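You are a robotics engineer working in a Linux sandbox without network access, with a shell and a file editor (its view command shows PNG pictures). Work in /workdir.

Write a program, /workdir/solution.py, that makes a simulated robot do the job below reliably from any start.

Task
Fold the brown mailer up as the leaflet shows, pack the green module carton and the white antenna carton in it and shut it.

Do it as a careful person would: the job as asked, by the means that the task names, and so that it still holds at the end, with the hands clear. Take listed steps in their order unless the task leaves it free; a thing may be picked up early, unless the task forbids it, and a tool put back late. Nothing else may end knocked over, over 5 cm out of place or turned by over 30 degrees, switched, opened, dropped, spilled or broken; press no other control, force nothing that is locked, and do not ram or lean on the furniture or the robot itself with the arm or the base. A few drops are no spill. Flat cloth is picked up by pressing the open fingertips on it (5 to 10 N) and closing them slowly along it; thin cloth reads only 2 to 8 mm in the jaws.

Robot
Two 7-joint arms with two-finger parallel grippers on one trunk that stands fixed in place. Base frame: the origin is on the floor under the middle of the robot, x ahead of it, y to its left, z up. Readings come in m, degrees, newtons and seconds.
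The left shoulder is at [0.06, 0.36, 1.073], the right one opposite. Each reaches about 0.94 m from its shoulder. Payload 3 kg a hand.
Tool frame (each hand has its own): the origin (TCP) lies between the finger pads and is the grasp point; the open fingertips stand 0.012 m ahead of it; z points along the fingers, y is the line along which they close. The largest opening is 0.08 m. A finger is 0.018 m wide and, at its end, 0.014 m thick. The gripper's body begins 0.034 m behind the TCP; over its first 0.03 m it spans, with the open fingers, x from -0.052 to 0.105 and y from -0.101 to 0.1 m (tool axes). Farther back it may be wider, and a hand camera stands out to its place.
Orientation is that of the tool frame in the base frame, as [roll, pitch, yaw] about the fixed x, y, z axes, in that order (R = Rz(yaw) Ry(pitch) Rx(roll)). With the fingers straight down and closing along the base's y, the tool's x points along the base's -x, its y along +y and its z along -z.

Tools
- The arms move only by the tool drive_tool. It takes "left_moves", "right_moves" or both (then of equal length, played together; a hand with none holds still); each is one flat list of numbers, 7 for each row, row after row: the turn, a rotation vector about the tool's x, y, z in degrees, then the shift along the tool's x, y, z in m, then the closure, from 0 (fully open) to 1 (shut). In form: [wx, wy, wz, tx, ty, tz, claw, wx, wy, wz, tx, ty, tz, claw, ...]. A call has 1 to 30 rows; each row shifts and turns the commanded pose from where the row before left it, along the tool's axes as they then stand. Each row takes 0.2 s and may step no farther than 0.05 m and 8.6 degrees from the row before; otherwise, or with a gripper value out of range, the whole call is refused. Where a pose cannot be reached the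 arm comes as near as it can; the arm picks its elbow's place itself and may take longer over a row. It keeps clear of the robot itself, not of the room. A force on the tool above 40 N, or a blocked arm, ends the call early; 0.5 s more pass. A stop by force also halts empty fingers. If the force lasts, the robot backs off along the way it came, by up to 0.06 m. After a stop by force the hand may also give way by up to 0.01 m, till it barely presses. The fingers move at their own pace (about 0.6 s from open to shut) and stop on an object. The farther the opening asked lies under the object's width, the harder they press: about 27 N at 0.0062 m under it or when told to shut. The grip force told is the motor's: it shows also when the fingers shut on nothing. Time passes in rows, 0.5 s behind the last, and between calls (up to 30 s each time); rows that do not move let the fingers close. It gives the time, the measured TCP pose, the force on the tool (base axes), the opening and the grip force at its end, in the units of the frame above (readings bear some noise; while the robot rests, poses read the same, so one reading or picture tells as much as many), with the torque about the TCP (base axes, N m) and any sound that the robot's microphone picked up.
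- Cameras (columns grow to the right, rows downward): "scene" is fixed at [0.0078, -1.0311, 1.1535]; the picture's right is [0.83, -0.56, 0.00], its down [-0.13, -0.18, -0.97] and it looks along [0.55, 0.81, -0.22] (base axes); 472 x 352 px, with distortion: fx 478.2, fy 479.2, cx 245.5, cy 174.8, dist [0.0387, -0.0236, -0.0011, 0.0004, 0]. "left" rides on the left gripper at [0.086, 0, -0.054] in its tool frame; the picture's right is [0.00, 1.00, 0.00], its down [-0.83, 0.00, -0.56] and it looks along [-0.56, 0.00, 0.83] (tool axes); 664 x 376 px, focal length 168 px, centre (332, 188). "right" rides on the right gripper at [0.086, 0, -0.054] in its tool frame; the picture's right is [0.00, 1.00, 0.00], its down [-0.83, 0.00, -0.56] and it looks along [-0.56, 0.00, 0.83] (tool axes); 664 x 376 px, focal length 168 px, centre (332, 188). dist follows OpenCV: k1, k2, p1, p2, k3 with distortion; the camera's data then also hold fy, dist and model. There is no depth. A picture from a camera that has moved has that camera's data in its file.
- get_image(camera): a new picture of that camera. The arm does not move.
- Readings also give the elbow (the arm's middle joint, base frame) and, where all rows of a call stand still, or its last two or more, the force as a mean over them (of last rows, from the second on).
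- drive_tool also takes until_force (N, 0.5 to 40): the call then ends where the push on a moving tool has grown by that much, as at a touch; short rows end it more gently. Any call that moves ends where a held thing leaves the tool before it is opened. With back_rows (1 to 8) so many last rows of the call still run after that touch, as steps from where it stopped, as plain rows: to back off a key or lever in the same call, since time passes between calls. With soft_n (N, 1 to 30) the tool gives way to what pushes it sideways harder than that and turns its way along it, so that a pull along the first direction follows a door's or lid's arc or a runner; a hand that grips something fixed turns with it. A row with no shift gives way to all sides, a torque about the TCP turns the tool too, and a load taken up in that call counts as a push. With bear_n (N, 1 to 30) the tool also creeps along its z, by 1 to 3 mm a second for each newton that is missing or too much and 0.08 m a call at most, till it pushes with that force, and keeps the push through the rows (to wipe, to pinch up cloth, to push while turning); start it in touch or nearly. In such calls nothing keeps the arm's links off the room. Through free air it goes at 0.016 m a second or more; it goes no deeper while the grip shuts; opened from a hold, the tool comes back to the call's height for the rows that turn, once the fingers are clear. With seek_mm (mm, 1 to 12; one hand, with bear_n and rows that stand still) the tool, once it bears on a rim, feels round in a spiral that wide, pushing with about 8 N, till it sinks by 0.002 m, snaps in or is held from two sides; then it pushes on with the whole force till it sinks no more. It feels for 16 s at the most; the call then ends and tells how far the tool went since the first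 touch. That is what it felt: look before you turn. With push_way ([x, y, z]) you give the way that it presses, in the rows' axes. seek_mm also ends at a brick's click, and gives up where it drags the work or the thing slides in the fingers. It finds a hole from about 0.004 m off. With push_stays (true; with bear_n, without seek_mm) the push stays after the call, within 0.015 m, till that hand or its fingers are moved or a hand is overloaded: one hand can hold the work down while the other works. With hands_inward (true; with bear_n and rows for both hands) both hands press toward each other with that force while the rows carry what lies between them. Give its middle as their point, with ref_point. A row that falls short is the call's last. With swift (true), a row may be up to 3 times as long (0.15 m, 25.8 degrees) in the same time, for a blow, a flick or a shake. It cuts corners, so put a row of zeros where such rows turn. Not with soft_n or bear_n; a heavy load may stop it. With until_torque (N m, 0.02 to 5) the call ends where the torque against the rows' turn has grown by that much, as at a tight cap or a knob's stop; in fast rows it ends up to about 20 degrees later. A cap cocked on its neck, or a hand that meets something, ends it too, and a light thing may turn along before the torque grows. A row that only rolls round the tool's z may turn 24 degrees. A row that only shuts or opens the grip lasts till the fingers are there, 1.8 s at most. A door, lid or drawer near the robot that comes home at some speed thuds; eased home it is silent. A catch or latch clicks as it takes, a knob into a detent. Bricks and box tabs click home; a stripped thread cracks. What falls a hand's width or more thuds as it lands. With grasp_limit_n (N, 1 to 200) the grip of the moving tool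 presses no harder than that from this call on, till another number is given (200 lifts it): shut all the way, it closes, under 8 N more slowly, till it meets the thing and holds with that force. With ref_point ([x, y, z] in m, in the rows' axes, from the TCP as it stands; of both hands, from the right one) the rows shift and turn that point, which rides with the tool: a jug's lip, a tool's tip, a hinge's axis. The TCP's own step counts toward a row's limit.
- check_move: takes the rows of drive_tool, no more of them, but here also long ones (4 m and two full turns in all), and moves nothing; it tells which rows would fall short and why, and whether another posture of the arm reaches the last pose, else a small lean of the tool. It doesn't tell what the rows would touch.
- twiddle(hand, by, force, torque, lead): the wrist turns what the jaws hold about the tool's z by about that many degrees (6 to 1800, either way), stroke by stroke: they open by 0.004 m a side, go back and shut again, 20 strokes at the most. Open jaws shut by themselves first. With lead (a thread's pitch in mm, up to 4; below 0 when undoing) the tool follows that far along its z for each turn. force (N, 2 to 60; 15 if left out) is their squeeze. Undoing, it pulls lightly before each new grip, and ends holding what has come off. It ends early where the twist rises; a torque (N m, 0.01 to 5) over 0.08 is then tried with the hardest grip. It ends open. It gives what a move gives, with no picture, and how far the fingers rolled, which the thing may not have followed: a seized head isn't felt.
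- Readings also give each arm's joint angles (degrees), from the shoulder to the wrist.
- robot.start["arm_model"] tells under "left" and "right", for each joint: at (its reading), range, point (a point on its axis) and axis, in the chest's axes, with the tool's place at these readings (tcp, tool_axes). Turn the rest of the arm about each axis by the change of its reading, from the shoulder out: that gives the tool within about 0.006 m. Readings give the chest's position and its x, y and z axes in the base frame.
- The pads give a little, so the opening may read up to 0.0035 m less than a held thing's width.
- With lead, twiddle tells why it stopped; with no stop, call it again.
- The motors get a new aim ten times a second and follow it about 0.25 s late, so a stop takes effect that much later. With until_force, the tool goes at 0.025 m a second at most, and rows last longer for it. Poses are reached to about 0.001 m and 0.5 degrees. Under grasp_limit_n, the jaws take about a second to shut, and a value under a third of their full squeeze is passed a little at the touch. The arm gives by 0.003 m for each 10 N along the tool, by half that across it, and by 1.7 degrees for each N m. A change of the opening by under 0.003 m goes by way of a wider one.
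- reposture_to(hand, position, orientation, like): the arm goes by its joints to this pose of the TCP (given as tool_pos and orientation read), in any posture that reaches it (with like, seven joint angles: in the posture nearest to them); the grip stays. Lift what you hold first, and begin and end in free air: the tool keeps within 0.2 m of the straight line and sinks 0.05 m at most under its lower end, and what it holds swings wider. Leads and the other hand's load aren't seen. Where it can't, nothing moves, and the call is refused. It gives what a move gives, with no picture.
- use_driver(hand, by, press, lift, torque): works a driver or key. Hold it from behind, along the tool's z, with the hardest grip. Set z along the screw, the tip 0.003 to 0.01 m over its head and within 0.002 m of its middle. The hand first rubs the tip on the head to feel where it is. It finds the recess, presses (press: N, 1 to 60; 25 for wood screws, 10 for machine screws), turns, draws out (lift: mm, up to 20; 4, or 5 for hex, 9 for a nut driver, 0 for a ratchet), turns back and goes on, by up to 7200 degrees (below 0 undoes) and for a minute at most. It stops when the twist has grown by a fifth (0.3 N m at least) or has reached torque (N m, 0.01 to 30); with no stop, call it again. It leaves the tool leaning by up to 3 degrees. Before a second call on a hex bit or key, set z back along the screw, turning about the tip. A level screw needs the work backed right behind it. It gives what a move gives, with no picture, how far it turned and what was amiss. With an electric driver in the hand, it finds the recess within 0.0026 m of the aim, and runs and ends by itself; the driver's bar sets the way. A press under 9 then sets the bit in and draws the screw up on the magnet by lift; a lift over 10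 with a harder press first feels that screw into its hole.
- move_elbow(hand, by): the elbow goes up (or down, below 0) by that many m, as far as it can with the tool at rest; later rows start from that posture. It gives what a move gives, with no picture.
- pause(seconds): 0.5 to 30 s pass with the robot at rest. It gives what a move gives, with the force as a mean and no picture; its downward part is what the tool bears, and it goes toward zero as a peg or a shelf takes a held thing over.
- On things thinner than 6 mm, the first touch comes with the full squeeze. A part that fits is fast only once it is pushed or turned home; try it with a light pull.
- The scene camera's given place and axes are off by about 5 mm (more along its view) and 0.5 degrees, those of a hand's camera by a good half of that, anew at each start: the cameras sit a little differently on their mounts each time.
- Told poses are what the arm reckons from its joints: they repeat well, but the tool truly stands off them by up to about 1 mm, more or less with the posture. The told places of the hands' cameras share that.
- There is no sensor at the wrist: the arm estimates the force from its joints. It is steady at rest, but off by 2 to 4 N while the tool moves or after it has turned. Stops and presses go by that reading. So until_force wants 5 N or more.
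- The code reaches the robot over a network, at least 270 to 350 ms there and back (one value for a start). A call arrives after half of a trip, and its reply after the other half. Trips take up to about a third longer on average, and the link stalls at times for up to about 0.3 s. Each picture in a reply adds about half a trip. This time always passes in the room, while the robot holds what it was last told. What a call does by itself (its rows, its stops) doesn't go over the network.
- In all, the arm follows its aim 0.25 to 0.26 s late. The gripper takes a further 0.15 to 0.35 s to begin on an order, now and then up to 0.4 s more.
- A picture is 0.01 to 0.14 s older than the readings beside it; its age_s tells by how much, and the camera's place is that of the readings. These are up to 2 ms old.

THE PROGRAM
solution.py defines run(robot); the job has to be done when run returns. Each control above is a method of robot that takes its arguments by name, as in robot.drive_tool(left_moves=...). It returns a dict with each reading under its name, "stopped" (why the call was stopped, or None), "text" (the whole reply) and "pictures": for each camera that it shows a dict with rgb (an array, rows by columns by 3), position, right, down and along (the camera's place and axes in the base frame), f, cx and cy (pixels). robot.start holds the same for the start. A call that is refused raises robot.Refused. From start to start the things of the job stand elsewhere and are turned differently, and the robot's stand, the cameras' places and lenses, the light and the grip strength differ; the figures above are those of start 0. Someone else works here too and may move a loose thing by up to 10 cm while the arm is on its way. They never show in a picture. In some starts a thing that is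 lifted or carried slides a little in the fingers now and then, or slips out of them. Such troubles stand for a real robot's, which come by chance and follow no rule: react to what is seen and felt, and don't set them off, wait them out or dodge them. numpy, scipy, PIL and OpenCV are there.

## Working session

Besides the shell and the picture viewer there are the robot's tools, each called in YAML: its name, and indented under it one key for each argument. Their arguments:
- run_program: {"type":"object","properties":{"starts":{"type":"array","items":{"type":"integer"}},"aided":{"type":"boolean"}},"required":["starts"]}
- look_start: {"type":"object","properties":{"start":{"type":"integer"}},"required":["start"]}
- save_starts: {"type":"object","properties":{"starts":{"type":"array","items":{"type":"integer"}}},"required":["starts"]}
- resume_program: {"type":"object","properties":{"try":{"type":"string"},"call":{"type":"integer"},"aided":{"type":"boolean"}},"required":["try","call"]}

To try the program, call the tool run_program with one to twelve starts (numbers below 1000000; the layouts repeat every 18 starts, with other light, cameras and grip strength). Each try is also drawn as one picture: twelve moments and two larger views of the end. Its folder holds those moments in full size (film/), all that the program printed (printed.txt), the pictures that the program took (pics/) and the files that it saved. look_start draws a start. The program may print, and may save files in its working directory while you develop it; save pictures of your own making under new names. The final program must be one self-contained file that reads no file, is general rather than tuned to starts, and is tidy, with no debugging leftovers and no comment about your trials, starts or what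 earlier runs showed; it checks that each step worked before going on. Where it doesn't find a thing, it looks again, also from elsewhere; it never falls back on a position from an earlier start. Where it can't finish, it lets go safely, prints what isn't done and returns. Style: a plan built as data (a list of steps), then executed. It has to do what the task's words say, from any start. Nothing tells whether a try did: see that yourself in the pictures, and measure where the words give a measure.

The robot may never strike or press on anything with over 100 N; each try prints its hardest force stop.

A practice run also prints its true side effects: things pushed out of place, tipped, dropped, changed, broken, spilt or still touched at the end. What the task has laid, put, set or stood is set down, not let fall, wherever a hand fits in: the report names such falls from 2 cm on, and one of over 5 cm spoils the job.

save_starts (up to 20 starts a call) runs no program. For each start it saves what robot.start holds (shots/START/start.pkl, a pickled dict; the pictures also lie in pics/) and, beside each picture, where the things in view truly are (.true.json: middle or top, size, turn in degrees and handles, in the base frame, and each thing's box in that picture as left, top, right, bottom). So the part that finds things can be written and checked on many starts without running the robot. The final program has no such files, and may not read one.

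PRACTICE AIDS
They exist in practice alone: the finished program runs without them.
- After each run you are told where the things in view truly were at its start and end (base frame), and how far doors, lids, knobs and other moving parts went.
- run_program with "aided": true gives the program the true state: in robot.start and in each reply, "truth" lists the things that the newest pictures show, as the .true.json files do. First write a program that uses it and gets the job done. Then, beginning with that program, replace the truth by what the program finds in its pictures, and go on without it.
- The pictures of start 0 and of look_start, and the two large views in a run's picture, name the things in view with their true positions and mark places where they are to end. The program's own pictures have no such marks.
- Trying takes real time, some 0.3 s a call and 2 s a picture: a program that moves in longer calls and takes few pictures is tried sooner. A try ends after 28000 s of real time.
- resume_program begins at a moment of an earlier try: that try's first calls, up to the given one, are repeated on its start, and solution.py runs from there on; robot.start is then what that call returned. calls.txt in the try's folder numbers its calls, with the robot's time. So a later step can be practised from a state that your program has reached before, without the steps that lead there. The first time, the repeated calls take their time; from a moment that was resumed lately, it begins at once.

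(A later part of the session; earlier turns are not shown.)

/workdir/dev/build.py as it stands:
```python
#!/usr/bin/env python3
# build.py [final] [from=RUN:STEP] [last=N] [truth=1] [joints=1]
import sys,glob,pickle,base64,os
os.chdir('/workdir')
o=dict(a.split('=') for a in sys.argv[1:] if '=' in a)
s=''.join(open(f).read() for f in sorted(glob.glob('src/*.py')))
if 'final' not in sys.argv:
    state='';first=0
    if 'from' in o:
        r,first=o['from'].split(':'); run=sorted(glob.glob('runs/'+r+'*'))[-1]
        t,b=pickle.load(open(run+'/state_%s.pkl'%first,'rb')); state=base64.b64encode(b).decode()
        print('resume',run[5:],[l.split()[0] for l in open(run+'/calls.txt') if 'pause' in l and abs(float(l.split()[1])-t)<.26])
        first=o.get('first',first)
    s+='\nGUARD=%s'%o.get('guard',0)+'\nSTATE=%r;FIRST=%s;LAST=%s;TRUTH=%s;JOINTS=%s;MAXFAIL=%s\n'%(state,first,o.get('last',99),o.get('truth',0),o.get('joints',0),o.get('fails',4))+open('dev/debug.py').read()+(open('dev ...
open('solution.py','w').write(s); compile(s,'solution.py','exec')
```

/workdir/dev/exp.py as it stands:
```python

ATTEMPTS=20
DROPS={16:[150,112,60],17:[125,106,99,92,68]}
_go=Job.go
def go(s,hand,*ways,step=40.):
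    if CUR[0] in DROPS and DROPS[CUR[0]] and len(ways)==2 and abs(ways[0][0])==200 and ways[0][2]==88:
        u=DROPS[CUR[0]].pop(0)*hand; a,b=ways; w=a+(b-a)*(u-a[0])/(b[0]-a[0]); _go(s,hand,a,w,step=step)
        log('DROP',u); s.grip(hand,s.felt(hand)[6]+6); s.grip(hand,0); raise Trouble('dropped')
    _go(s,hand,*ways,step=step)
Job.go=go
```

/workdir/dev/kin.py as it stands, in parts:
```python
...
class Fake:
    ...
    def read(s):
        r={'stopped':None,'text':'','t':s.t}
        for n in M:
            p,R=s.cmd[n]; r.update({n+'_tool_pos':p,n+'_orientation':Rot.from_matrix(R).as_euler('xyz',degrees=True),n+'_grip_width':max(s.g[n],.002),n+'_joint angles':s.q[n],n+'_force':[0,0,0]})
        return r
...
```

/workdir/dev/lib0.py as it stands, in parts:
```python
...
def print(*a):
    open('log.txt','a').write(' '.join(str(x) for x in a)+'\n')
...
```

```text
truly, at the start (base frame, m): brown mailer middle [0.55, -0.053, 0.741], turned 142.0 degrees; green module carton middle [0.514, 0.259, 0.749], turned 121.0 degrees; brown mailer inside top [0.548, -0.056, 0.743], turned 142.0 degrees; white antenna carton middle [0.465, -0.386, 0.749], turned -27.0 degrees; brown mailer right front ear middle [0.511, 0.094, 0.741], turned to -0.0 degrees (shut 90.0, open 0.0); brown mailer front wall middle [0.608, 0.02, 0.741], turned to 0.0 degrees (shut 90.0, open 0.0); brown mailer left lid wing middle [0.523, -0.267, 0.741], turned to 0.0 degrees (shut 90.0, open 0.0); brown mailer left back ear middle [0.59, -0.201, 0.741], turned to 0.0 degrees (shut 90.0, open 0.0); brown mailer right outer wall middle [0.448, 0.027, 0.741], turned to 0.0 degrees (shut 90.0, open 0.0); brown mailer lid middle [0.436, -0.198, 0.741], turned to 0.0 degrees (shut 90.0,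 open 0.0); brown mailer left outer wall middle [0.653, -0.134, 0.741], turned to 0.0 degrees (shut 90.0, open 0.0); brown mailer left wall top middle [0.68, -0.155, 0.741], turned to 0.0 degrees (shut 90.0, open 0.0); brown mailer back wall middle [0.493, -0.127, 0.741], turned to -0.0 degrees (shut 90.0, open 0.0); brown mailer right wall top middle [0.421, 0.049, 0.741], turned to 0.0 degrees (shut 90.0, open 0.0); brown mailer left inner wall middle [0.707, -0.176, 0.741], turned to 0.0 degrees (shut 90.0, open 0.0); brown mailer right inner wall middle [0.394, 0.07, 0.741], turned to 0.0 degrees (shut 90.0, open 0.0)
truly, at the end (base frame, m): blue test plug middle [0.609, 0.455, 0.746], turned 90.0 degrees; brown mailer left wall top middle [0.469, 0.11, 0.804], turned to 91.2 degrees (shut 90.0, open 0.0); brown mailer left outer wall middle [0.469, 0.113, 0.773], turned to 89.6 degrees (shut 90.0, open 0.0); blue test plug middle [0.609, 0.495, 0.746], turned 90.0 degrees; brown mailer left inner wall middle [0.469, 0.106, 0.773], turned to 88.2 degrees (shut 90.0, open 0.0); red test plug middle [0.609, -0.5, 0.746], turned 90.0 degrees; brown mailer right wall top middle [0.462, -0.081, 0.805], turned to 88.1 degrees (shut 90.0, open 0.0); grey test plug middle [0.609, 0.515, 0.746], turned 90.0 degrees; brown mailer right outer wall middle [0.462, -0.084, 0.773], turned to 89.6 degrees (shut 90.0, open 0.0); red test plug middle [0.609, -0.54, 0.746], turned 90.0 degrees; blue test lead middle [0.73, 0.475, 0.743]; grey test plug middle [0.609, 0.555, 0.746], turned 90.0 degrees; black test plug middle [0.609, 0.575, 0.746], turned 90.0 degrees; brown mailer lid middle [0.466, 0.015, 0.802], turned to 90.9 degrees (shut 90.0, open 0.0); red test lead middle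 [0.731, -0.52, 0.743]; brown mailer back wall middle [0.526, 0.013, 0.773], turned to 91.2 degrees (shut 90.0, open 0.0)
truly, parts that move: brown mailer right front ear turns from 90 (shut) to 0 (open) degrees: -0 at the start, -47.9 to 172 on the way, 89.5 at the end; brown mailer front wall turns from 90 (shut) to 0 (open) degrees: 0 at the start, 0 to 153.2 on the way, 89.1 at the end; brown mailer left lid wing turns from 90 (shut) to 0 (open) degrees: 0 at the start, -1.5 to 172 on the way, 99.2 at the end; brown mailer left back ear turns from 90 (shut) to 0 (open) degrees: 0 at the start, -41.9 to 172 on the way, 89.6 at the end; brown mailer right outer wall turns from 90 (shut) to 0 (open) degrees: 0 at the start, -0.1 to 90.6 on the way, 89.6 at the end; brown mailer lid turns from 90 (shut) to 0 (open) degrees: 0 at the start, -1.3 to 90.9 on the way, 90.9 at the end; brown mailer left outer wall turns from 90 (shut) to 0 (open) degrees: 0 at the start, -2.6 to 90.6 on the way, 89.6 at the end; brown mailer left wall top turns from 90 (shut) to 0 (open) degrees: 0 at the start, -0.5 to 99 on the way, 91.2 at the end
The mailer is folded, packed and shut.

start 49: the program ran to its end; ended at 981 s after 456 calls; force stops 0; side effects: none; picture: runs/074_start49/film.png
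truly, at the start (base frame, m): brown mailer middle [0.489, 0.06, 0.741], turned -98.0 degrees; green module carton middle [0.572, 0.392, 0.749], turned -149.0 degrees; brown mailer inside top [0.493, 0.06, 0.743], turned -98.0 degrees; white antenna carton middle [0.644, -0.159, 0.749], turned 165.0 degrees; brown mailer right back ear middle [0.563, -0.074, 0.741], turned to 0.0 degrees (shut 90.0, open 0.0); brown mailer right wall top middle [0.466, -0.103, 0.741], turned to 0.0 degrees (shut 90.0, open 0.0); brown mailer right outer wall middle [0.471, -0.069, 0.741], turned to 0.0 degrees (shut 90.0, open 0.0); brown mailer right inner wall middle [0.461, -0.137, 0.741], turned to 0.0 degrees (shut 90.0, open 0.0); brown mailer right lid wing middle [0.657, -0.076, 0.741], turned to 0.0 degrees (shut 90.0, open 0.0); brown mailer left inner wall middle [0.518, 0.257, 0.741], turned to 0.0 degrees (shut 90.0, open 0.0); brown mailer left wall top middle [0.513, 0.223, 0.741], turned to 0.0 degrees (shut 90.0, open 0.0); brown mailer left front ear middle [0.416, 0.194, 0.741], turned to -0.0 degrees (shut 90.0, open 0.0); brown mailer back wall middle [0.581, 0.047, 0.741], turned to -0.0 degrees (shut 90.0, open 0.0); brown mailer left outer wall middle [0.508, 0.189, 0.741], turned to 0.0 degrees (shut 90.0, open 0.0); brown mailer lid middle [0.672, 0.034, 0.741], turned to -0.0 degrees (shut 90.0, open 0.0); brown mailer right front ear middle [0.381, -0.048, 0.741], turned to -0.0 degrees (shut 90.0, open 0.0)
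truly, at the end (base frame, m): brown mailer left wall top middle [0.47, 0.111, 0.805], turned to 90.2 degrees (shut 90.0, open 0.0); brown mailer left outer wall middle [0.47, 0.114, 0.773], turned to 89.6 degrees (shut 90.0, open 0.0); brown mailer left inner wall middle [0.47, 0.107, 0.773], turned to 89.1 degrees (shut 90.0, open 0.0); brown mailer right wall top middle [0.472, -0.08, 0.805], turned to 88.9 degrees (shut 90.0, open 0.0); brown mailer right outer wall middle [0.472, -0.083, 0.773], turned to 89.6 degrees (shut 90.0, open 0.0); brown mailer right inner wall middle [0.472, -0.076, 0.774], turned to 90.5 degrees (shut 90.0, open 0.0); blue test plug middle [0.659, 0.545, 0.746], turned 90.0 degrees; brown mailer lid middle [0.471, 0.016, 0.802], turned to 90.9 degrees (shut 90.0, open 0.0); brown mailer back wall middle [0.532, 0.016, 0.773], turned to 91.2 degrees (shut 90.0, open 0.0); red test lead middle [0.781, -0.47, 0.743]; grey test plug middle [0.659, 0.565, 0.746], turned 90.0 degrees; brown mailer front wall middle [0.409, 0.015, 0.773], turned to 89.1 degrees (shut 90.0, open 0.0); blue test lead middle [0.78, 0.525, 0.743]; yellow test lead middle [0.781, -0.53, 0.743]; grey test plug middle [0.659, 0.605, 0.746], turned 90.0 degrees; black test plug middle [0.659, 0.625, 0.746], turned 90.0 degrees
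truly, parts that move: brown mailer right back ear turns from 90 (shut) to 0 (open) degrees: 0 at the start, -43 to 172 on the way, 89.5 at the end; brown mailer right wall top turns from 90 (shut) to 0 (open) degrees: 0 at the start, -0.5 to 98.5 on the way, 88.9 at the end; brown mailer right outer wall turns from 90 (shut) to 0 (open) degrees: 0 at the start, 0 to 90.6 on the way, 89.6 at the end; brown mailer right inner wall turns from 90 (shut) to 0 (open) degrees: 0 at the start, -0.1 to 110 on the way, 90.5 at the end; brown mailer right lid wing turns from 90 (shut) to 0 (open) degrees: 0 at the start, -1.5 to 170.4 on the way, 98.2 at the end; brown mailer left inner wall turns from 90 (shut) to 0 (open) degrees: 0 at the start, 0 to 110 on the way, 89.1 at the end; brown mailer left wall top turns from 90 (shut) to 0 (open) degrees: 0 at the start, -0.5 to 98.7 on the way, 90.2 at the end; brown mailer left front ear turns from 90 (shut) to 0 (open) degrees: -0 at the start, -44.7 to 172 on the way, 89.5 at the end
The mailer is folded, packed and shut.

start 50: the program ran to its end; ended at 1065 s after 484 calls; force stops 1, the hardest at 40 N; side effects: none; picture: runs/074_start50/film.png
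truly, at the start (base frame, m): brown mailer middle [0.566, 0.126, 0.741], turned 57.0 degrees; green module carton middle [0.509, 0.427, 0.749], turned 52.0 degrees; brown mailer inside top [0.563, 0.128, 0.743], turned 57.0 degrees; white antenna carton middle [0.394, -0.137, 0.749], turned -97.0 degrees; brown mailer right lid wing middle [0.47, 0.319, 0.741], turned to 0.0 degrees (shut 90.0, open 0.0); brown mailer lid middle [0.411, 0.226, 0.741], turned to 0.0 degrees (shut 90.0, open 0.0); brown mailer tuck flap middle [0.338, 0.274, 0.741], turned to -0.0 degrees (shut 90.0, open 0.0); brown mailer right back ear middle [0.556, 0.279, 0.741], turned to 0.0 degrees (shut 90.0, open 0.0); brown mailer back wall middle [0.488, 0.177, 0.741], turned to -0.0 degrees (shut 90.0, open 0.0); brown mailer left lid wing middle [0.351, 0.134, 0.741], turned to 0.0 degrees (shut 90.0, open 0.0); brown mailer right outer wall middle [0.637, 0.235, 0.741], turned to 0.0 degrees (shut 90.0, open 0.0); brown mailer right wall top middle [0.656, 0.265, 0.741], turned to 0.0 degrees (shut 90.0, open 0.0); brown mailer right inner wall middle [0.674, 0.294, 0.741], turned to 0.0 degrees (shut 90.0, open 0.0); brown mailer left back ear middle [0.423, 0.073, 0.741], turned to 0.0 degrees (shut 90.0, open 0.0); brown mailer left inner wall middle [0.459, -0.041, 0.741], turned to 0.0 degrees (shut 90.0, open 0.0); brown mailer left wall top middle [0.477, -0.012, 0.741], turned to 0.0 degrees (shut 90.0, open 0.0)
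truly, at the end (base frame, m): red test lead middle [0.681, -0.42, 0.743]; brown mailer right wall top middle [0.424, -0.119, 0.805], turned to 89.2 degrees (shut 90.0, open 0.0); brown mailer right outer wall middle [0.424, -0.123, 0.773], turned to 89.6 degrees (shut 90.0, open 0.0); brown mailer right inner wall middle [0.424, -0.115, 0.774], turned to 90.1 degrees (shut 90.0, open 0.0); brown mailer right lid wing middle [0.424, -0.108, 0.779], turned to 96.9 degrees (shut 90.0, open 0.0); yellow test lead middle [0.681, -0.48, 0.743]; brown mailer left wall top middle [0.418, 0.071, 0.804], turned to 90.8 degrees (shut 90.0, open 0.0); blue test plug middle [0.559, 0.555, 0.746], turned 90.0 degrees; brown mailer left outer wall middle [0.418, 0.074, 0.773], turned to 89.6 degrees (shut 90.0, open 0.0); brown mailer left inner wall middle [0.418, 0.067, 0.773], turned to 88.6 degrees (shut 90.0, open 0.0); green test lead middle [0.681, -0.54, 0.743]; brown mailer back wall middle [0.482, -0.022, 0.773], turned to 91.2 degrees (shut 90.0, open 0.0); brown mailer lid middle [0.421, -0.024, 0.802], turned to 91.0 degrees (shut 90.0, open 0.0); blue test plug middle [0.559, 0.595, 0.746], turned 90.0 degrees; mailer leaflet middle [0.861, 0.149, 0.873], turned -94.0 degrees; blue test lead middle [0.68, 0.575, 0.743]
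truly, parts that move: brown mailer right lid wing turns from 90 (shut) to 0 (open) degrees: 0 at the start, -1.5 to 172 on the way, 96.9 at the end; brown mailer lid turns from 90 (shut) to 0 (open) degrees: 0 at the start, -1.3 to 91 on the way, 91 at the end; brown mailer tuck flap turns from 90 (shut) to 0 (open) degrees: -0 at the start, -1.3 to 115.6 on the way, 88.6 at the end; brown mailer right back ear turns from 90 (shut) to 0 (open) degrees: 0 at the start, -41.3 to 172 on the way, 89.5 at the end; brown mailer back wall turns from 90 (shut) to 0 (open) degrees: -0 at the start, -0.1 to 151.2 on the way, 91.2 at the end; brown mailer left lid wing turns from 90 (shut) to 0 (open) degrees: 0 at the start, -1.5 to 172 on the way, 98.3 at the end; brown mailer right outer wall turns from 90 (shut) to 0 (open) degrees: 0 at the start, 0 to 90.7 on the way, 89.6 at the end; brown mailer right wall top turns from 90 (shut) to 0 (open) degrees: 0 at the start, -0.6 to 99 on the way, 89.2 at the end
The mailer is folded, packed and shut.

start 51: the program ran to its end; ended at 1034 s after 467 calls; force stops 0; side effects: none; picture: runs/074_start51/film.png
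truly, at the start (base frame, m): brown mailer middle [0.538, 0.004, 0.741], turned -70.0 degrees; green module carton middle [0.604, 0.268, 0.749], turned 74.0 degrees; brown mailer inside top [0.542, 0.006, 0.743], turned -70.0 degrees; white antenna carton middle [0.815, -0.248, 0.749], turned -87.0 degrees; brown mailer left wall top middle [0.481, 0.159, 0.741], turned to 0.0 degrees (shut 90.0, open 0.0); brown mailer left inner wall middle [0.469, 0.191, 0.741], turned to 0.0 degrees (shut 90.0, open 0.0); brown mailer left outer wall middle [0.493, 0.126, 0.741], turned to 0.0 degrees (shut 90.0, open 0.0); brown mailer left back ear middle [0.582, 0.151, 0.741], turned to 0.0 degrees (shut 90.0, open 0.0); brown mailer left front ear middle [0.41, 0.087, 0.741], turned to -0.0 degrees (shut 90.0, open 0.0); brown mailer left lid wing middle [0.674, 0.173, 0.741], turned to 0.0 degrees (shut 90.0, open 0.0); brown mailer back wall middle [0.626, 0.037, 0.741], turned to -0.0 degrees (shut 90.0, open 0.0); brown mailer front wall middle [0.451, -0.028, 0.741], turned to 0.0 degrees (shut 90.0, open 0.0); brown mailer lid middle [0.711, 0.069, 0.741], turned to 0.0 degrees (shut 90.0, open 0.0)
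truly, at the end (base frame, m): brown mailer right wall top middle [0.471, -0.113, 0.805], turned to 88.2 degrees (shut 90.0, open 0.0); brown mailer right outer wall middle [0.471, -0.117, 0.773], turned to 89.6 degrees (shut 90.0, open 0.0); brown mailer left wall top middle [0.466, 0.077, 0.805], turned to 88.9 degrees (shut 90.0, open 0.0); blue test plug middle [0.709, 0.455, 0.746], turned 90.0 degrees; brown mailer left outer wall middle [0.466, 0.08, 0.773], turned to 89.6 degrees (shut 90.0, open 0.0); brown mailer left inner wall middle [0.466, 0.073, 0.774], turned to 90.5 degrees (shut 90.0, open 0.0); blue test plug middle [0.709, 0.495, 0.746], turned 90.0 degrees; red test plug middle [0.709, -0.5, 0.746], turned 90.0 degrees; brown mailer lid middle [0.469, -0.018, 0.802], turned to 91.1 degrees (shut 90.0, open 0.0); brown mailer back wall middle [0.529, -0.016, 0.773], turned to 91.2 degrees (shut 90.0, open 0.0); red test plug middle [0.709, -0.54, 0.746], turned 90.0 degrees; yellow test plug middle [0.709, -0.56, 0.746], turned 90.0 degrees; brown mailer front wall middle [0.406, -0.02, 0.773], turned to 89.2 degrees (shut 90.0, open 0.0); blue test lead middle [0.83, 0.475, 0.743]; yellow test plug middle [0.709, -0.6, 0.746], turned 90.0 degrees; red test lead middle [0.831, -0.52, 0.743]
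truly, parts that move: brown mailer left wall top turns from 90 (shut) to 0 (open) degrees: 0 at the start, -0.5 to 98.9 on the way, 88.9 at the end; brown mailer left inner wall turns from 90 (shut) to 0 (open) degrees: 0 at the start, 0 to 109.5 on the way, 90.5 at the end; brown mailer left outer wall turns from 90 (shut) to 0 (open) degrees: 0 at the start, -3.1 to 90.6 on the way, 89.6 at the end; brown mailer left back ear turns from 90 (shut) to 0 (open) degrees: 0 at the start, -42 to 172 on the way, 89.6 at the end; brown mailer left front ear turns from 90 (shut) to 0 (open) degrees: -0 at the start, -46.7 to 172 on the way, 89.5 at the end; brown mailer left lid wing turns from 90 (shut) to 0 (open) degrees: 0 at the start, -1.5 to 171.4 on the way, 98.3 at the end; brown mailer back wall turns from 90 (shut) to 0 (open) degrees: -0 at the start, -0.3 to 151.4 on the way, 91.2 at the end; brown mailer front wall turns from 90 (shut) to 0 (open) degrees: 0 at the start, -3.2 to 152.9 on the way, 89.2 at the end
The mailer is folded, packed and shut.
```

```bash
cd /workdir && python3 dev/s.py 074 | cut -c1-420
```

```text
== 074_start40 last 23 983.0 11:32 
 [S0] #0 g7 0.69 e1 [S3] #6 g3 0.53 e74 [S13] #17 g3 0.55 e70 [S16] #23 g3 0.53 e74 #24 g1 0.00 e0 #25 g1 0.73 e1 among#28 True 189 [-34.9   3.   21. ] [S17] among#32 True 178 [32.8  3.9 21. ] [S19] #35 rlw=82/99 [S20] #37 llw=116/98 [S22] #41 l=101/91
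== 074_start41 last 23 1094.6 11:32 
 [S4] stop@116.0 
  FAIL stopped in row 1 (right hand): the force on the tool passed its limit at 40 N
 [S16] among#33 True 188 [-29.6   4.8  21. ] [S17] stop@782.4 
  FAIL stopped in row 8 (right hand): the held thing left the tool; the commanded pose is now the measured one')
 [S17] among#40 True 162 [31.5  8.6 21. ] [S19] #43 rlw=79/97 [S20] #45 llw=107/96 [S21] #47 l=100/86 [S22] #49 l=100/91
== 074_start42 last 23 1036.5 11:32 
 [S2] stop@76.0 [S13] #21 g3 0.54 e89 [S16] #27 g3 0.54 e89 #28 g1 0.00 e0 among#32 True 192 [-33.3   7.8  21. ] [S17] among#36 True 179 [32.8  4.1 21. ] [S19] #39 rlw=81/97 [S20] #41 llw=108/98 [S21] #42 l=-8/0 [S22] #45 l=101/90
== 074_start43 last 23 1032.0 11:32 
 [S8] #14 lbe=-43/-21 [S16] among#28 True 185 [-33.4   6.4  21. ] [S17] among#32 True 149 [31.1  8.6 21. ] [S19] #35 rlw=82/97 [S20] #37 llw=108/97 [S22] #41 l=100/91
== 074_start44 last 23 994.9 11:32 
 [S16] among#28 True 186 [-33.2  -4.3  21. ] [S17] among#32 True 172 [31.8  7.2 21. ] [S19] #35 rlw=88/98 [S20] #37 llw=105/97 [S22] #41 l=99/91
== 074_start45 last 23 1037.6 11:32 
 [S8] #15 0.47 bw=96/72 [S10] #17 0.43 bw=99/69 [S11] #18 0.42 [S16] among#29 True 184 [-33.8  -2.1  21. ] [S17] among#33 True 145 [31.  13.7 21. ] [S19] #36 rlw=125/98 [S20] #38 l=-8/0 llw=106/97 [S21] #40 l=100/85 [S22] #42 l=100/91
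== 074_start46 last 23 1000.2 11:32 
 [S8] #12 lbe=-38/-19 [S13] #17 g3 0.51 e84 [S15] #21 l=-8/0 [S16] #23 g3 0.56 e4 #24 g1 0.00 e0 among#28 True 174 [-33.7  -4.6  21. ] [S17] among#32 True 179 [28.8  8.4 21. ] [S19] #35 rlw=125/98 [S20] #37 l=-9/-1 llw=112/96 [S22] #41 l=98/90
== 074_start47 last 23 1009.1 11:32 
 [S16] among#28 True 181 [-33.8   5.9  21. ] [S17] among#32 True 190 [32.5  2.7 21. ] [S19] #35 rlw=80/98 [S20] #37 l=-9/-1 llw=108/97 [S21] #39 l=101/84 [S22] #41 l=101/91
== 074_start48 last 23 1037.7 11:32 
 [S16] among#30 True 187 [-33.6   4.8  21. ] [S17] among#34 True 167 [32.1  7.3 21. ] [S19] #37 rlw=80/98 [S21] #40 llw=90/99 #41 l=101/85 [S22] #43 l=100/90
== 074_start49 last 23 980.6 11:32 
 [S8] #13 lbe=-40/-21 [S16] among#28 True 180 [-29.6   5.1  21. ] [S17] among#32 True 184 [32.4  3.9 21. ] [S19] #35 rlw=79/98 [S20] #37 llw=114/99 [S21] #39 l=100/85 [S22] #41 l=100/90
== 074_start50 last 23 1065.3 11:32 
 [S1] #2 g3 0.74 e77 [S2] stop@83.8 [S3] #11 g3 0.77 e75 [S13] #22 g3 0.76 e72 [S16] #28 g3 0.75 e59 among#32 True 187 [-33.9   6.1  21. ] [S17] among#36 True 184 [32.2  3.9 21. ] [S21] #42 llw=90/98 #43 l=100/85 [S22] #45 l=101/91
== 074_start51 last 23 1033.3 11:32 
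 [S13] #18 g3 0.59 e88 [S16] #24 g3 0.61 e88 among#28 True 184 [-34.4   6.1  21. ] [S17] among#32 True 157 [31.8  4.7 21. ] [S19] #35 rlw=122/98 [S20] #37 l=-8/0 llw=113/98 [S22] #41 l=99/91
```

```bash
cd /workdir && awk '/^STEP/{n=$2} n==14' runs/074_start46/log.txt | tail -18 | cut -c1-170; echo; grep -B7 -m1 "FAIL" runs/074_start41/log.txt | cut -c1-190; echo; grep "carton#" runs/074_start50/log.txt | grep green; echo; for r in runs/07[04]_*; do echo -n "$(grep -o 'heard.*' $r/log.txt | grep click | awk '{printf "%d ", gsub(/click/,"")}')| "; done
```

```text
508.0 R 95 0 26 0 0 0 8 w9.2 | 
510.9 R 95 0 14 0 0 0 8 err [0.2 1.4 6.6] w9.8 | box=(479,4,741,-2,0) riw=100 rwt=79
513.1 R 95 0 12 0 0 0 8 err [0.2 1.7 8.4] w9.5 | rwt=81 heard: click, click
514.9 R 95 0 10 0 0 0 8 err [ 0.   1.8 10.3] w9.5 26N | 
516.7 R 95 0 8 0 0 0 8 err [-0.1  2.  12.1] w9.5 30N | riw=98
518.7 R 95 0 8 0 0 0 12 err [-0.1  2.6 12.5] | 
520.6 R 95 0 26 0 0 0 12 | 
523.5 R 95 0 14 0 0 0 12 err [-1.   0.6  6.1] | 
525.2 R 95 0 12 0 0 0 12 err [-1.2  0.7  7.9] | riw=96 rwt=84
526.9 R 95 0 10 0 0 0 12 err [-1.1  1.   9.5] | riw=93 rwt=88
528.6 R 95 0 8 0 0 0 12 err [-1.3  1.1 11.4] 28N | 
530.2 R 95 0 21 0 0 0 12 | riw=91
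531.6 R 95 0 21 0 0 0 30 | 
533.2 R 95 0 81 0 0 0 30 | 
535.8 L -50 -62 43 -90 -30 0 46 err [ 0.2 -0.   2. ] | 
537.3 L -72 -62 82 -90 -30 0 46 | 
542.0 L -298 73 170 -88 -20 -1 80 w77.8 R 302 90 170 92 20 1 80 | 
   see#20 [480.6   2.2  -1.3] 0.69 ERR [ 1.6 -1.8  0.6] lfe=90/97 lbe=90/96 | 

107.6 L 66 20 1 -180 -14 29 0 err [-0.  -0.6  7.3] | 
109.9 R 58 -140 3 0 0 2 0 | 
111.2 R 58 -140 2 0 0 2 0 | 
112.5 R 58 -138 1 0 0 2 0 | 
113.5 R 58 -137 2 0 0 2 0 | 
114.6 R 58 -136 1 0 0 2 0 | 
116.0 R 58 -134 1 0 0 2 0 w13.9 |  stopped in row 1 (right hand): the force on the tool passed its limit at 40 N (the readings are from
FAIL Trouble('stopped in row 1 (right hand): the force on the tool passed its limit at 40 N (the readings are from after the stop); the commanded pose is now the measured one' [[24, 48, 17, 

   carton#2 green 3 [502.  412.4 -25.3] 0.74 [ -7.  -14.6 -77.3]
   carton#11 green 3 [502.7 414.3 -23.8] 0.77 [ -6.3 -12.7 -75.8]
   carton#22 green 3 [503.1 414.7 -20.8] 0.76 [ -5.9 -12.3 -72.8]
   carton#28 green 3 [505.7 415.1  -7.6] 0.75 [ -3.3 -11.9 -59.6]
   carton#29 green 1 [507.7 426.9  52.5] 0.91 [-1.3 -0.1  0.5]
   carton#30 green 1 [509.1 427.4  52.4] 0.94 [0.1 0.4 0.4]

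2 2 | 2 2 | 2 2 | 2 2 | 2 2 | 2 2 | 2 2 | 2 2 | 2 2 | 2 2 | 2 2 | 2 2 | 2 2 | 2 2 | 2 2 | 2 2 | 2 2 | 2 2 | 2 2 | 2 2 | 
```

```bash
cd /workdir; ls pics | head -30; ls runs | head -5
```

```text
leaf.png
m.png
m1.png
m2.png
rect.png
002_start0
003_start0
004_start0
005_start0
006_start0
```

View /workdir/pics/leaf.png

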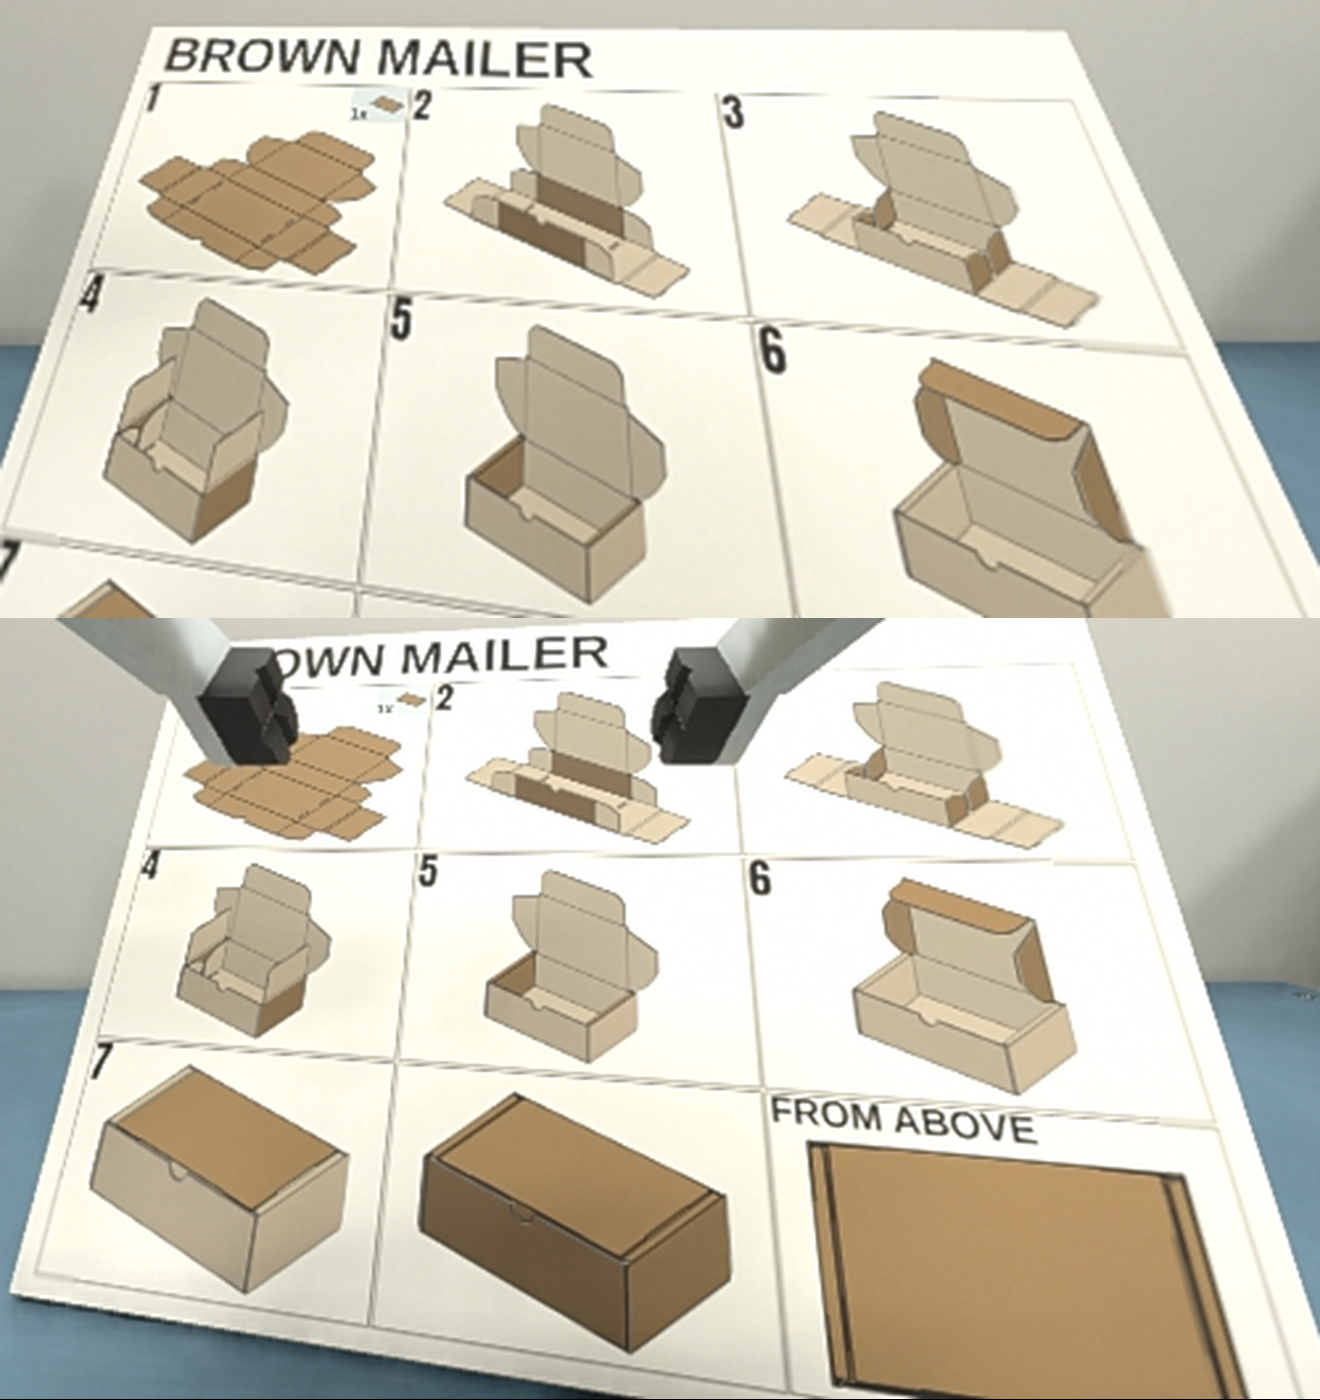

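```bash
cd /workdir && for r in runs/06[6-9]_* runs/07[04]_*; do awk -v r=${r#runs/} '/^STEP/{n=$2} /^FAIL/{print r, n, substr($0,14,75)}' $r/log.txt; done; python3 -m pyflakes --version 2>/dev/null; python3 dev/build.py final && awk 'length>120' solution.py | wc -l; wc solution.py; python3 - <<'E'
import ast,re,collections
s=open('/workdir/solution.py').read(); t=ast.parse(s)
names=[n.name for n in ast.walk(t) if isinstance(n,(ast.FunctionDef,ast.ClassDef))]+[x.id for n in t.body if isinstance(n,ast.Assign) for tg in n.targets for x in ast.walk(tg) if isinstance(x,ast.Name)]
print([n for n in names if len(re.findall(r'\b'+n+r'\b',s))<2])
E
awk 'length>120{print FILENAME":"FNR": "length}' src/*.py
```

```text
066_start20 1 'the white carton is not in the jaws') [[6, 6, -4, 136, 32, 42, -112], [28,
066_start23 7 'stopped in row 11 (right hand): the force on the tool passed its limit at 
066_start23 21 'the panel stands at 55 degrees') [[0, 6, 2, 136, 31, 41, -112], [15, 6, -1
066_start23 21 'the panel stands at 54 degrees') [[-1, 6, 3, 136, 30, 41, -111], [7, 6, -4
066_start33 15 'stopped in row 12 (left hand): the force on the tool passed its limit at 4
066_start33 15 'stopped in row 10 (left hand): the force on the tool passed its limit at 4
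066_start33 15 'stopped in row 11 (left hand): the force on the tool passed its limit at 4
067_start23 7 'stopped in row 11 (right hand): the force on the tool passed its limit at 
067_start25 14 'stopped in row 5 (right hand): the force on the tool passed its limit at 4
067_start25 14 'the panel stands at 20 degrees') [[-4, 6, 6, 136, 30, 42, -112], [7, 7, -5
067_start25 14 'stopped in row 5 (right hand): the force on the tool passed its limit at 4
067_start25 14 'stopped in row 3 (right hand): the force on the tool passed its limit at 4
067_start25 14 'stopped in row 7 (right hand): the force on the tool passed its limit at 4
067_start32 14 'stopped in row 13 (right hand): the force on the tool passed its limit at 
067_start32 14 'stopped in row 13 (right hand): the force on the tool passed its limit at 
067_start32 14 'stopped in row 13 (right hand): the force on the tool passed its limit at 
067_start32 14 'stopped in row 13 (right hand): the force on the tool passed its limit at 
067_start32 14 'stopped in row 13 (right hand): the force on the tool passed its limit at 
067_start33 19 'the panel stands at 71 degrees') [[5, 6, -3, 136, 31, 42, -112], [1, 6, 1,
067_start33 19 'the panel stands at 71 degrees') [[6, 6, -4, 136, 32, 42, -113], [0, 6, 2,
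067_start33 19 'the panel stands at 71 degrees') [[7, 6, -5, 135, 32, 42, -112], [-1, 6, 3
068_start25 10 'the panel stands at 5 degrees') [[3, 6, -1, 136, 31, 42, -112], [5, 25, 15
068_start25 14 'the panel stands at 47 degrees') [[-2, 6, 4, 136, 30, 41, -111], [5, 6, -3
068_start25 15 'the panel stands at 52 degrees') [[6, 6, -4, 136, 32, 42, -113], [3, 6, -1
069_start27 1 'the green carton is not under the hand') [[11, 16, -1, 148, 1, 15, -81], [
069_start29 17 'right hand out of reach, approached as far as the arm can: row 8 (row 8: j
069_start29 17 'right hand out of reach, approached as far as the arm can: row 8 (row 8: j
069_start29 17 'right hand out of reach, approached as far as the arm can: row 8 (row 8: j
069_start29 17 'right hand out of reach, approached as far as the arm can: row 8 (row 8: j
069_start29 17 'right hand out of reach, approached as far as the arm can: row 8 (row 8: j
069_start31 15 'stopped in row 8 (right hand): the force on the tool passed its limit at 4
069_start31 15 'stopped in row 16 (left hand): the force on the tool passed its limit at 4
069_start31 17 'stopped in row 4 (right hand): the force on the tool passed its limit at 5
069_start31 17 'stopped in row 15 (right hand): the held thing left the tool; the commande
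069_start31 17 'stopped in row 4 (right hand): the force on the tool passed its limit at 5
069_start31 17 'right hand out of reach, approached as far as the arm can: row 25 (row 25:
070_start29 17 'stopped in row 1 (right hand): the held thing left the tool; the commanded
070_start31 17 'stopped in row 1 (right hand): the held thing left the tool; the commanded
070_start31 22 'stopped in row 15 (right hand): the force on the tool passed its limit at 
070_start31 22 'stopped in row 15 (right hand): the force on the tool passed its limit at 
070_start32 1 'the white carton is not under the hand') [[14, 6, -12, 135, 32, 42, -113],
070_start32 7 'stopped in row 11 (right hand): the force on the tool passed its limit at 
074_start41 4 'stopped in row 1 (right hand): the force on the tool passed its limit at 4
074_start41 17 'stopped in row 8 (right hand): the held thing left the tool; the commanded
14
 1352  7975 65862 solution.py
[]
src/20_shape.py:58: 127
src/30_eyes.py:3: 121
src/30_eyes.py:91: 122
src/30_eyes.py:99: 123
src/50_job.py:35: 123
src/50_job.py:206: 123
src/50_job.py:330: 153
src/50_job.py:335: 125
src/50_job.py:348: 132
src/50_job.py:379: 123
src/50_job.py:450: 123
src/50_job.py:583: 128
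src/50_job.py:620: 122
src/50_job.py:701: 127
```

```bash
cd /workdir && awk '/^STEP/{n=$2} n==7' runs/070_start32/log.txt | head -22 | cut -c1-200; for r in 074_start42 074_start50 070_start29; do awk '/^STEP/{n=$2} n==2' runs/$r/log.txt | grep -B1 -A1 stopped | cut -c1-230; done
```

```text
STEP 7 fold the front wall 333.7
336.6 R 80 -100 120 50 -15 -5 0 err [-0.6 -1.5  0.2] | 
338.3 R 30 -116 110 45 -6 -27 0 | 
339.9 R 30 -116 20 45 -6 -27 0 | 
346.8 R 30 -42 54 10 -1 -15 0 err [-1.5 -1.1  0.3] | box=(424,-16,746,1,1) fw=120 low=-2 lwt=1
348.9 R 30 -27 45 0 0 -12 0 | box=(424,-16,742,1,0) fw=133 low=0 lwt=-1
352.1 R 30 -12 26 0 0 -12 0 err [-0.9 -5.5 10.3] w5.8 | box=(426,-16,741,1,0) fw=145 lfe=-18 rfe=-18 stopped in row 11 (right hand): the force on the tool passed its limit at 40 N (the readings are fr
FAIL Trouble('stopped in row 11 (right hand): the force on the tool passed its limit at 40 N (the readings are from after the stop); the commanded pose is now the measured one [[-3, 25, 31, 147, 80, 7
   snap 54 
354.6 R 29 -18 36 0 0 -12 0 | 
355.6 R 29 -18 36 0 0 -12 0 | 
357.1 R 29 -27 80 0 0 -12 0 err [ 0.5  1.1 -2.4] | box=(428,-16,742,2,0) bw=89 fw=84 lfe=-6 rfe=-6
361.9 R 286 133 170 89 20 0 80 err [ 0.2  1.7 -2.3] | 
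364.0 reposture 1 [-0.5  0.1  0.  -0.2 -0.3  0. ] [1, 6, 1, 136, 31, 41, -112]
365.4 L -190 -1 22 -89 -22 0 66 | 
368.8 L -314 141 170 -91 -20 0 80 err [ 1.3  0.8 -1.5] | 
   see#20 [427.6 -16.7   1.8] 0.70 fw=84/? | 
STEP 7 fold the front wall 372.3
375.1 L -190 0 50 -90 -22 0 66 err [ 0.4  0.2 -1.6] | 
   see#21 [427.8 -16.    1.8] 0.71 lfe=0/-6 | 
378.1 L -190 0 14 -90 -22 0 66 | 
380.6 L -190 0 -2 -90 -22 0 66 err [0.1 0.  7.9] 26N | 
69.3 R 136 137 1 90 0 0 0 L -136 137 1 -90 0 0 0 | 
76.0 R -67 192 1 183 0 0 0 err [20.3 11.  -0.4 -7.6 -0.  -0.1] L -51 -80 1 3 0 0 0 err [-16.5  10.1   0.1  -7.5   0.3  -0.1] | box=(464,24,742,-8,0) stopped in row 30 (right hand): the force on the tool passed its limit at 40 N (t
78.3 R 146 139 41 90 0 0 0 L -146 139 41 -90 0 0 0 | box=(466,23,742,-8,0)
77.6 R -136 137 2 -90 0 0 0 L 136 137 2 -270 0 0 0 | 
83.8 R -209 148 2 -127 0 0 0 err [-43.2 -23.1  -1.   17.6   0.2   0. ] L 7 -17 2 -307 0 0 0 err [-2.  48.4 -0.5 17.2 -0.5 -0.4] | box=(535,-40,742,131,0) stopped in row 27 (right hand): the force on the tool passed its limit at 40
86.1 R -146 139 42 -90 0 0 0 L 146 139 42 -270 0 0 0 | box=(530,-39,742,130,0)
98.0 R 136 137 2 90 0 0 0 L -136 137 2 -90 0 0 0 | 
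101.9 R 68 254 2 156 0 0 0 err [129.8 -44.1  -0.3 -51.2  -0.1  -0.1] w5.4 L -44 6 2 -24 0 0 0 err [-22.7 135.5   1.  -51.1   0.1  -0.2] | box=(498,56,741,-51,0) stopped in row 16 (right hand): the force on the tool passed its limi
104.0 R 146 139 42 90 0 0 0 L -146 139 42 -90 0 0 0 | 
--
116.7 R 136 137 2 90 0 0 0 L -136 137 2 -90 0 0 0 | 
119.9 R 23 219 2 145 0 0 0 err [ 75.  -24.9  -1.1 -28.5  -0.3  -0.1] L -133 -4 2 -35 0 0 0 err [-14.   76.5  -0.5 -28.5  -0.   -0.4] | box=(476,44,742,-29,0) stopped in row 13 (right hand): the force on the tool passed its limit a
122.1 R 146 139 42 90 0 0 0 L -146 139 42 -90 0 0 0 | box=(478,39,742,-28,0)
```

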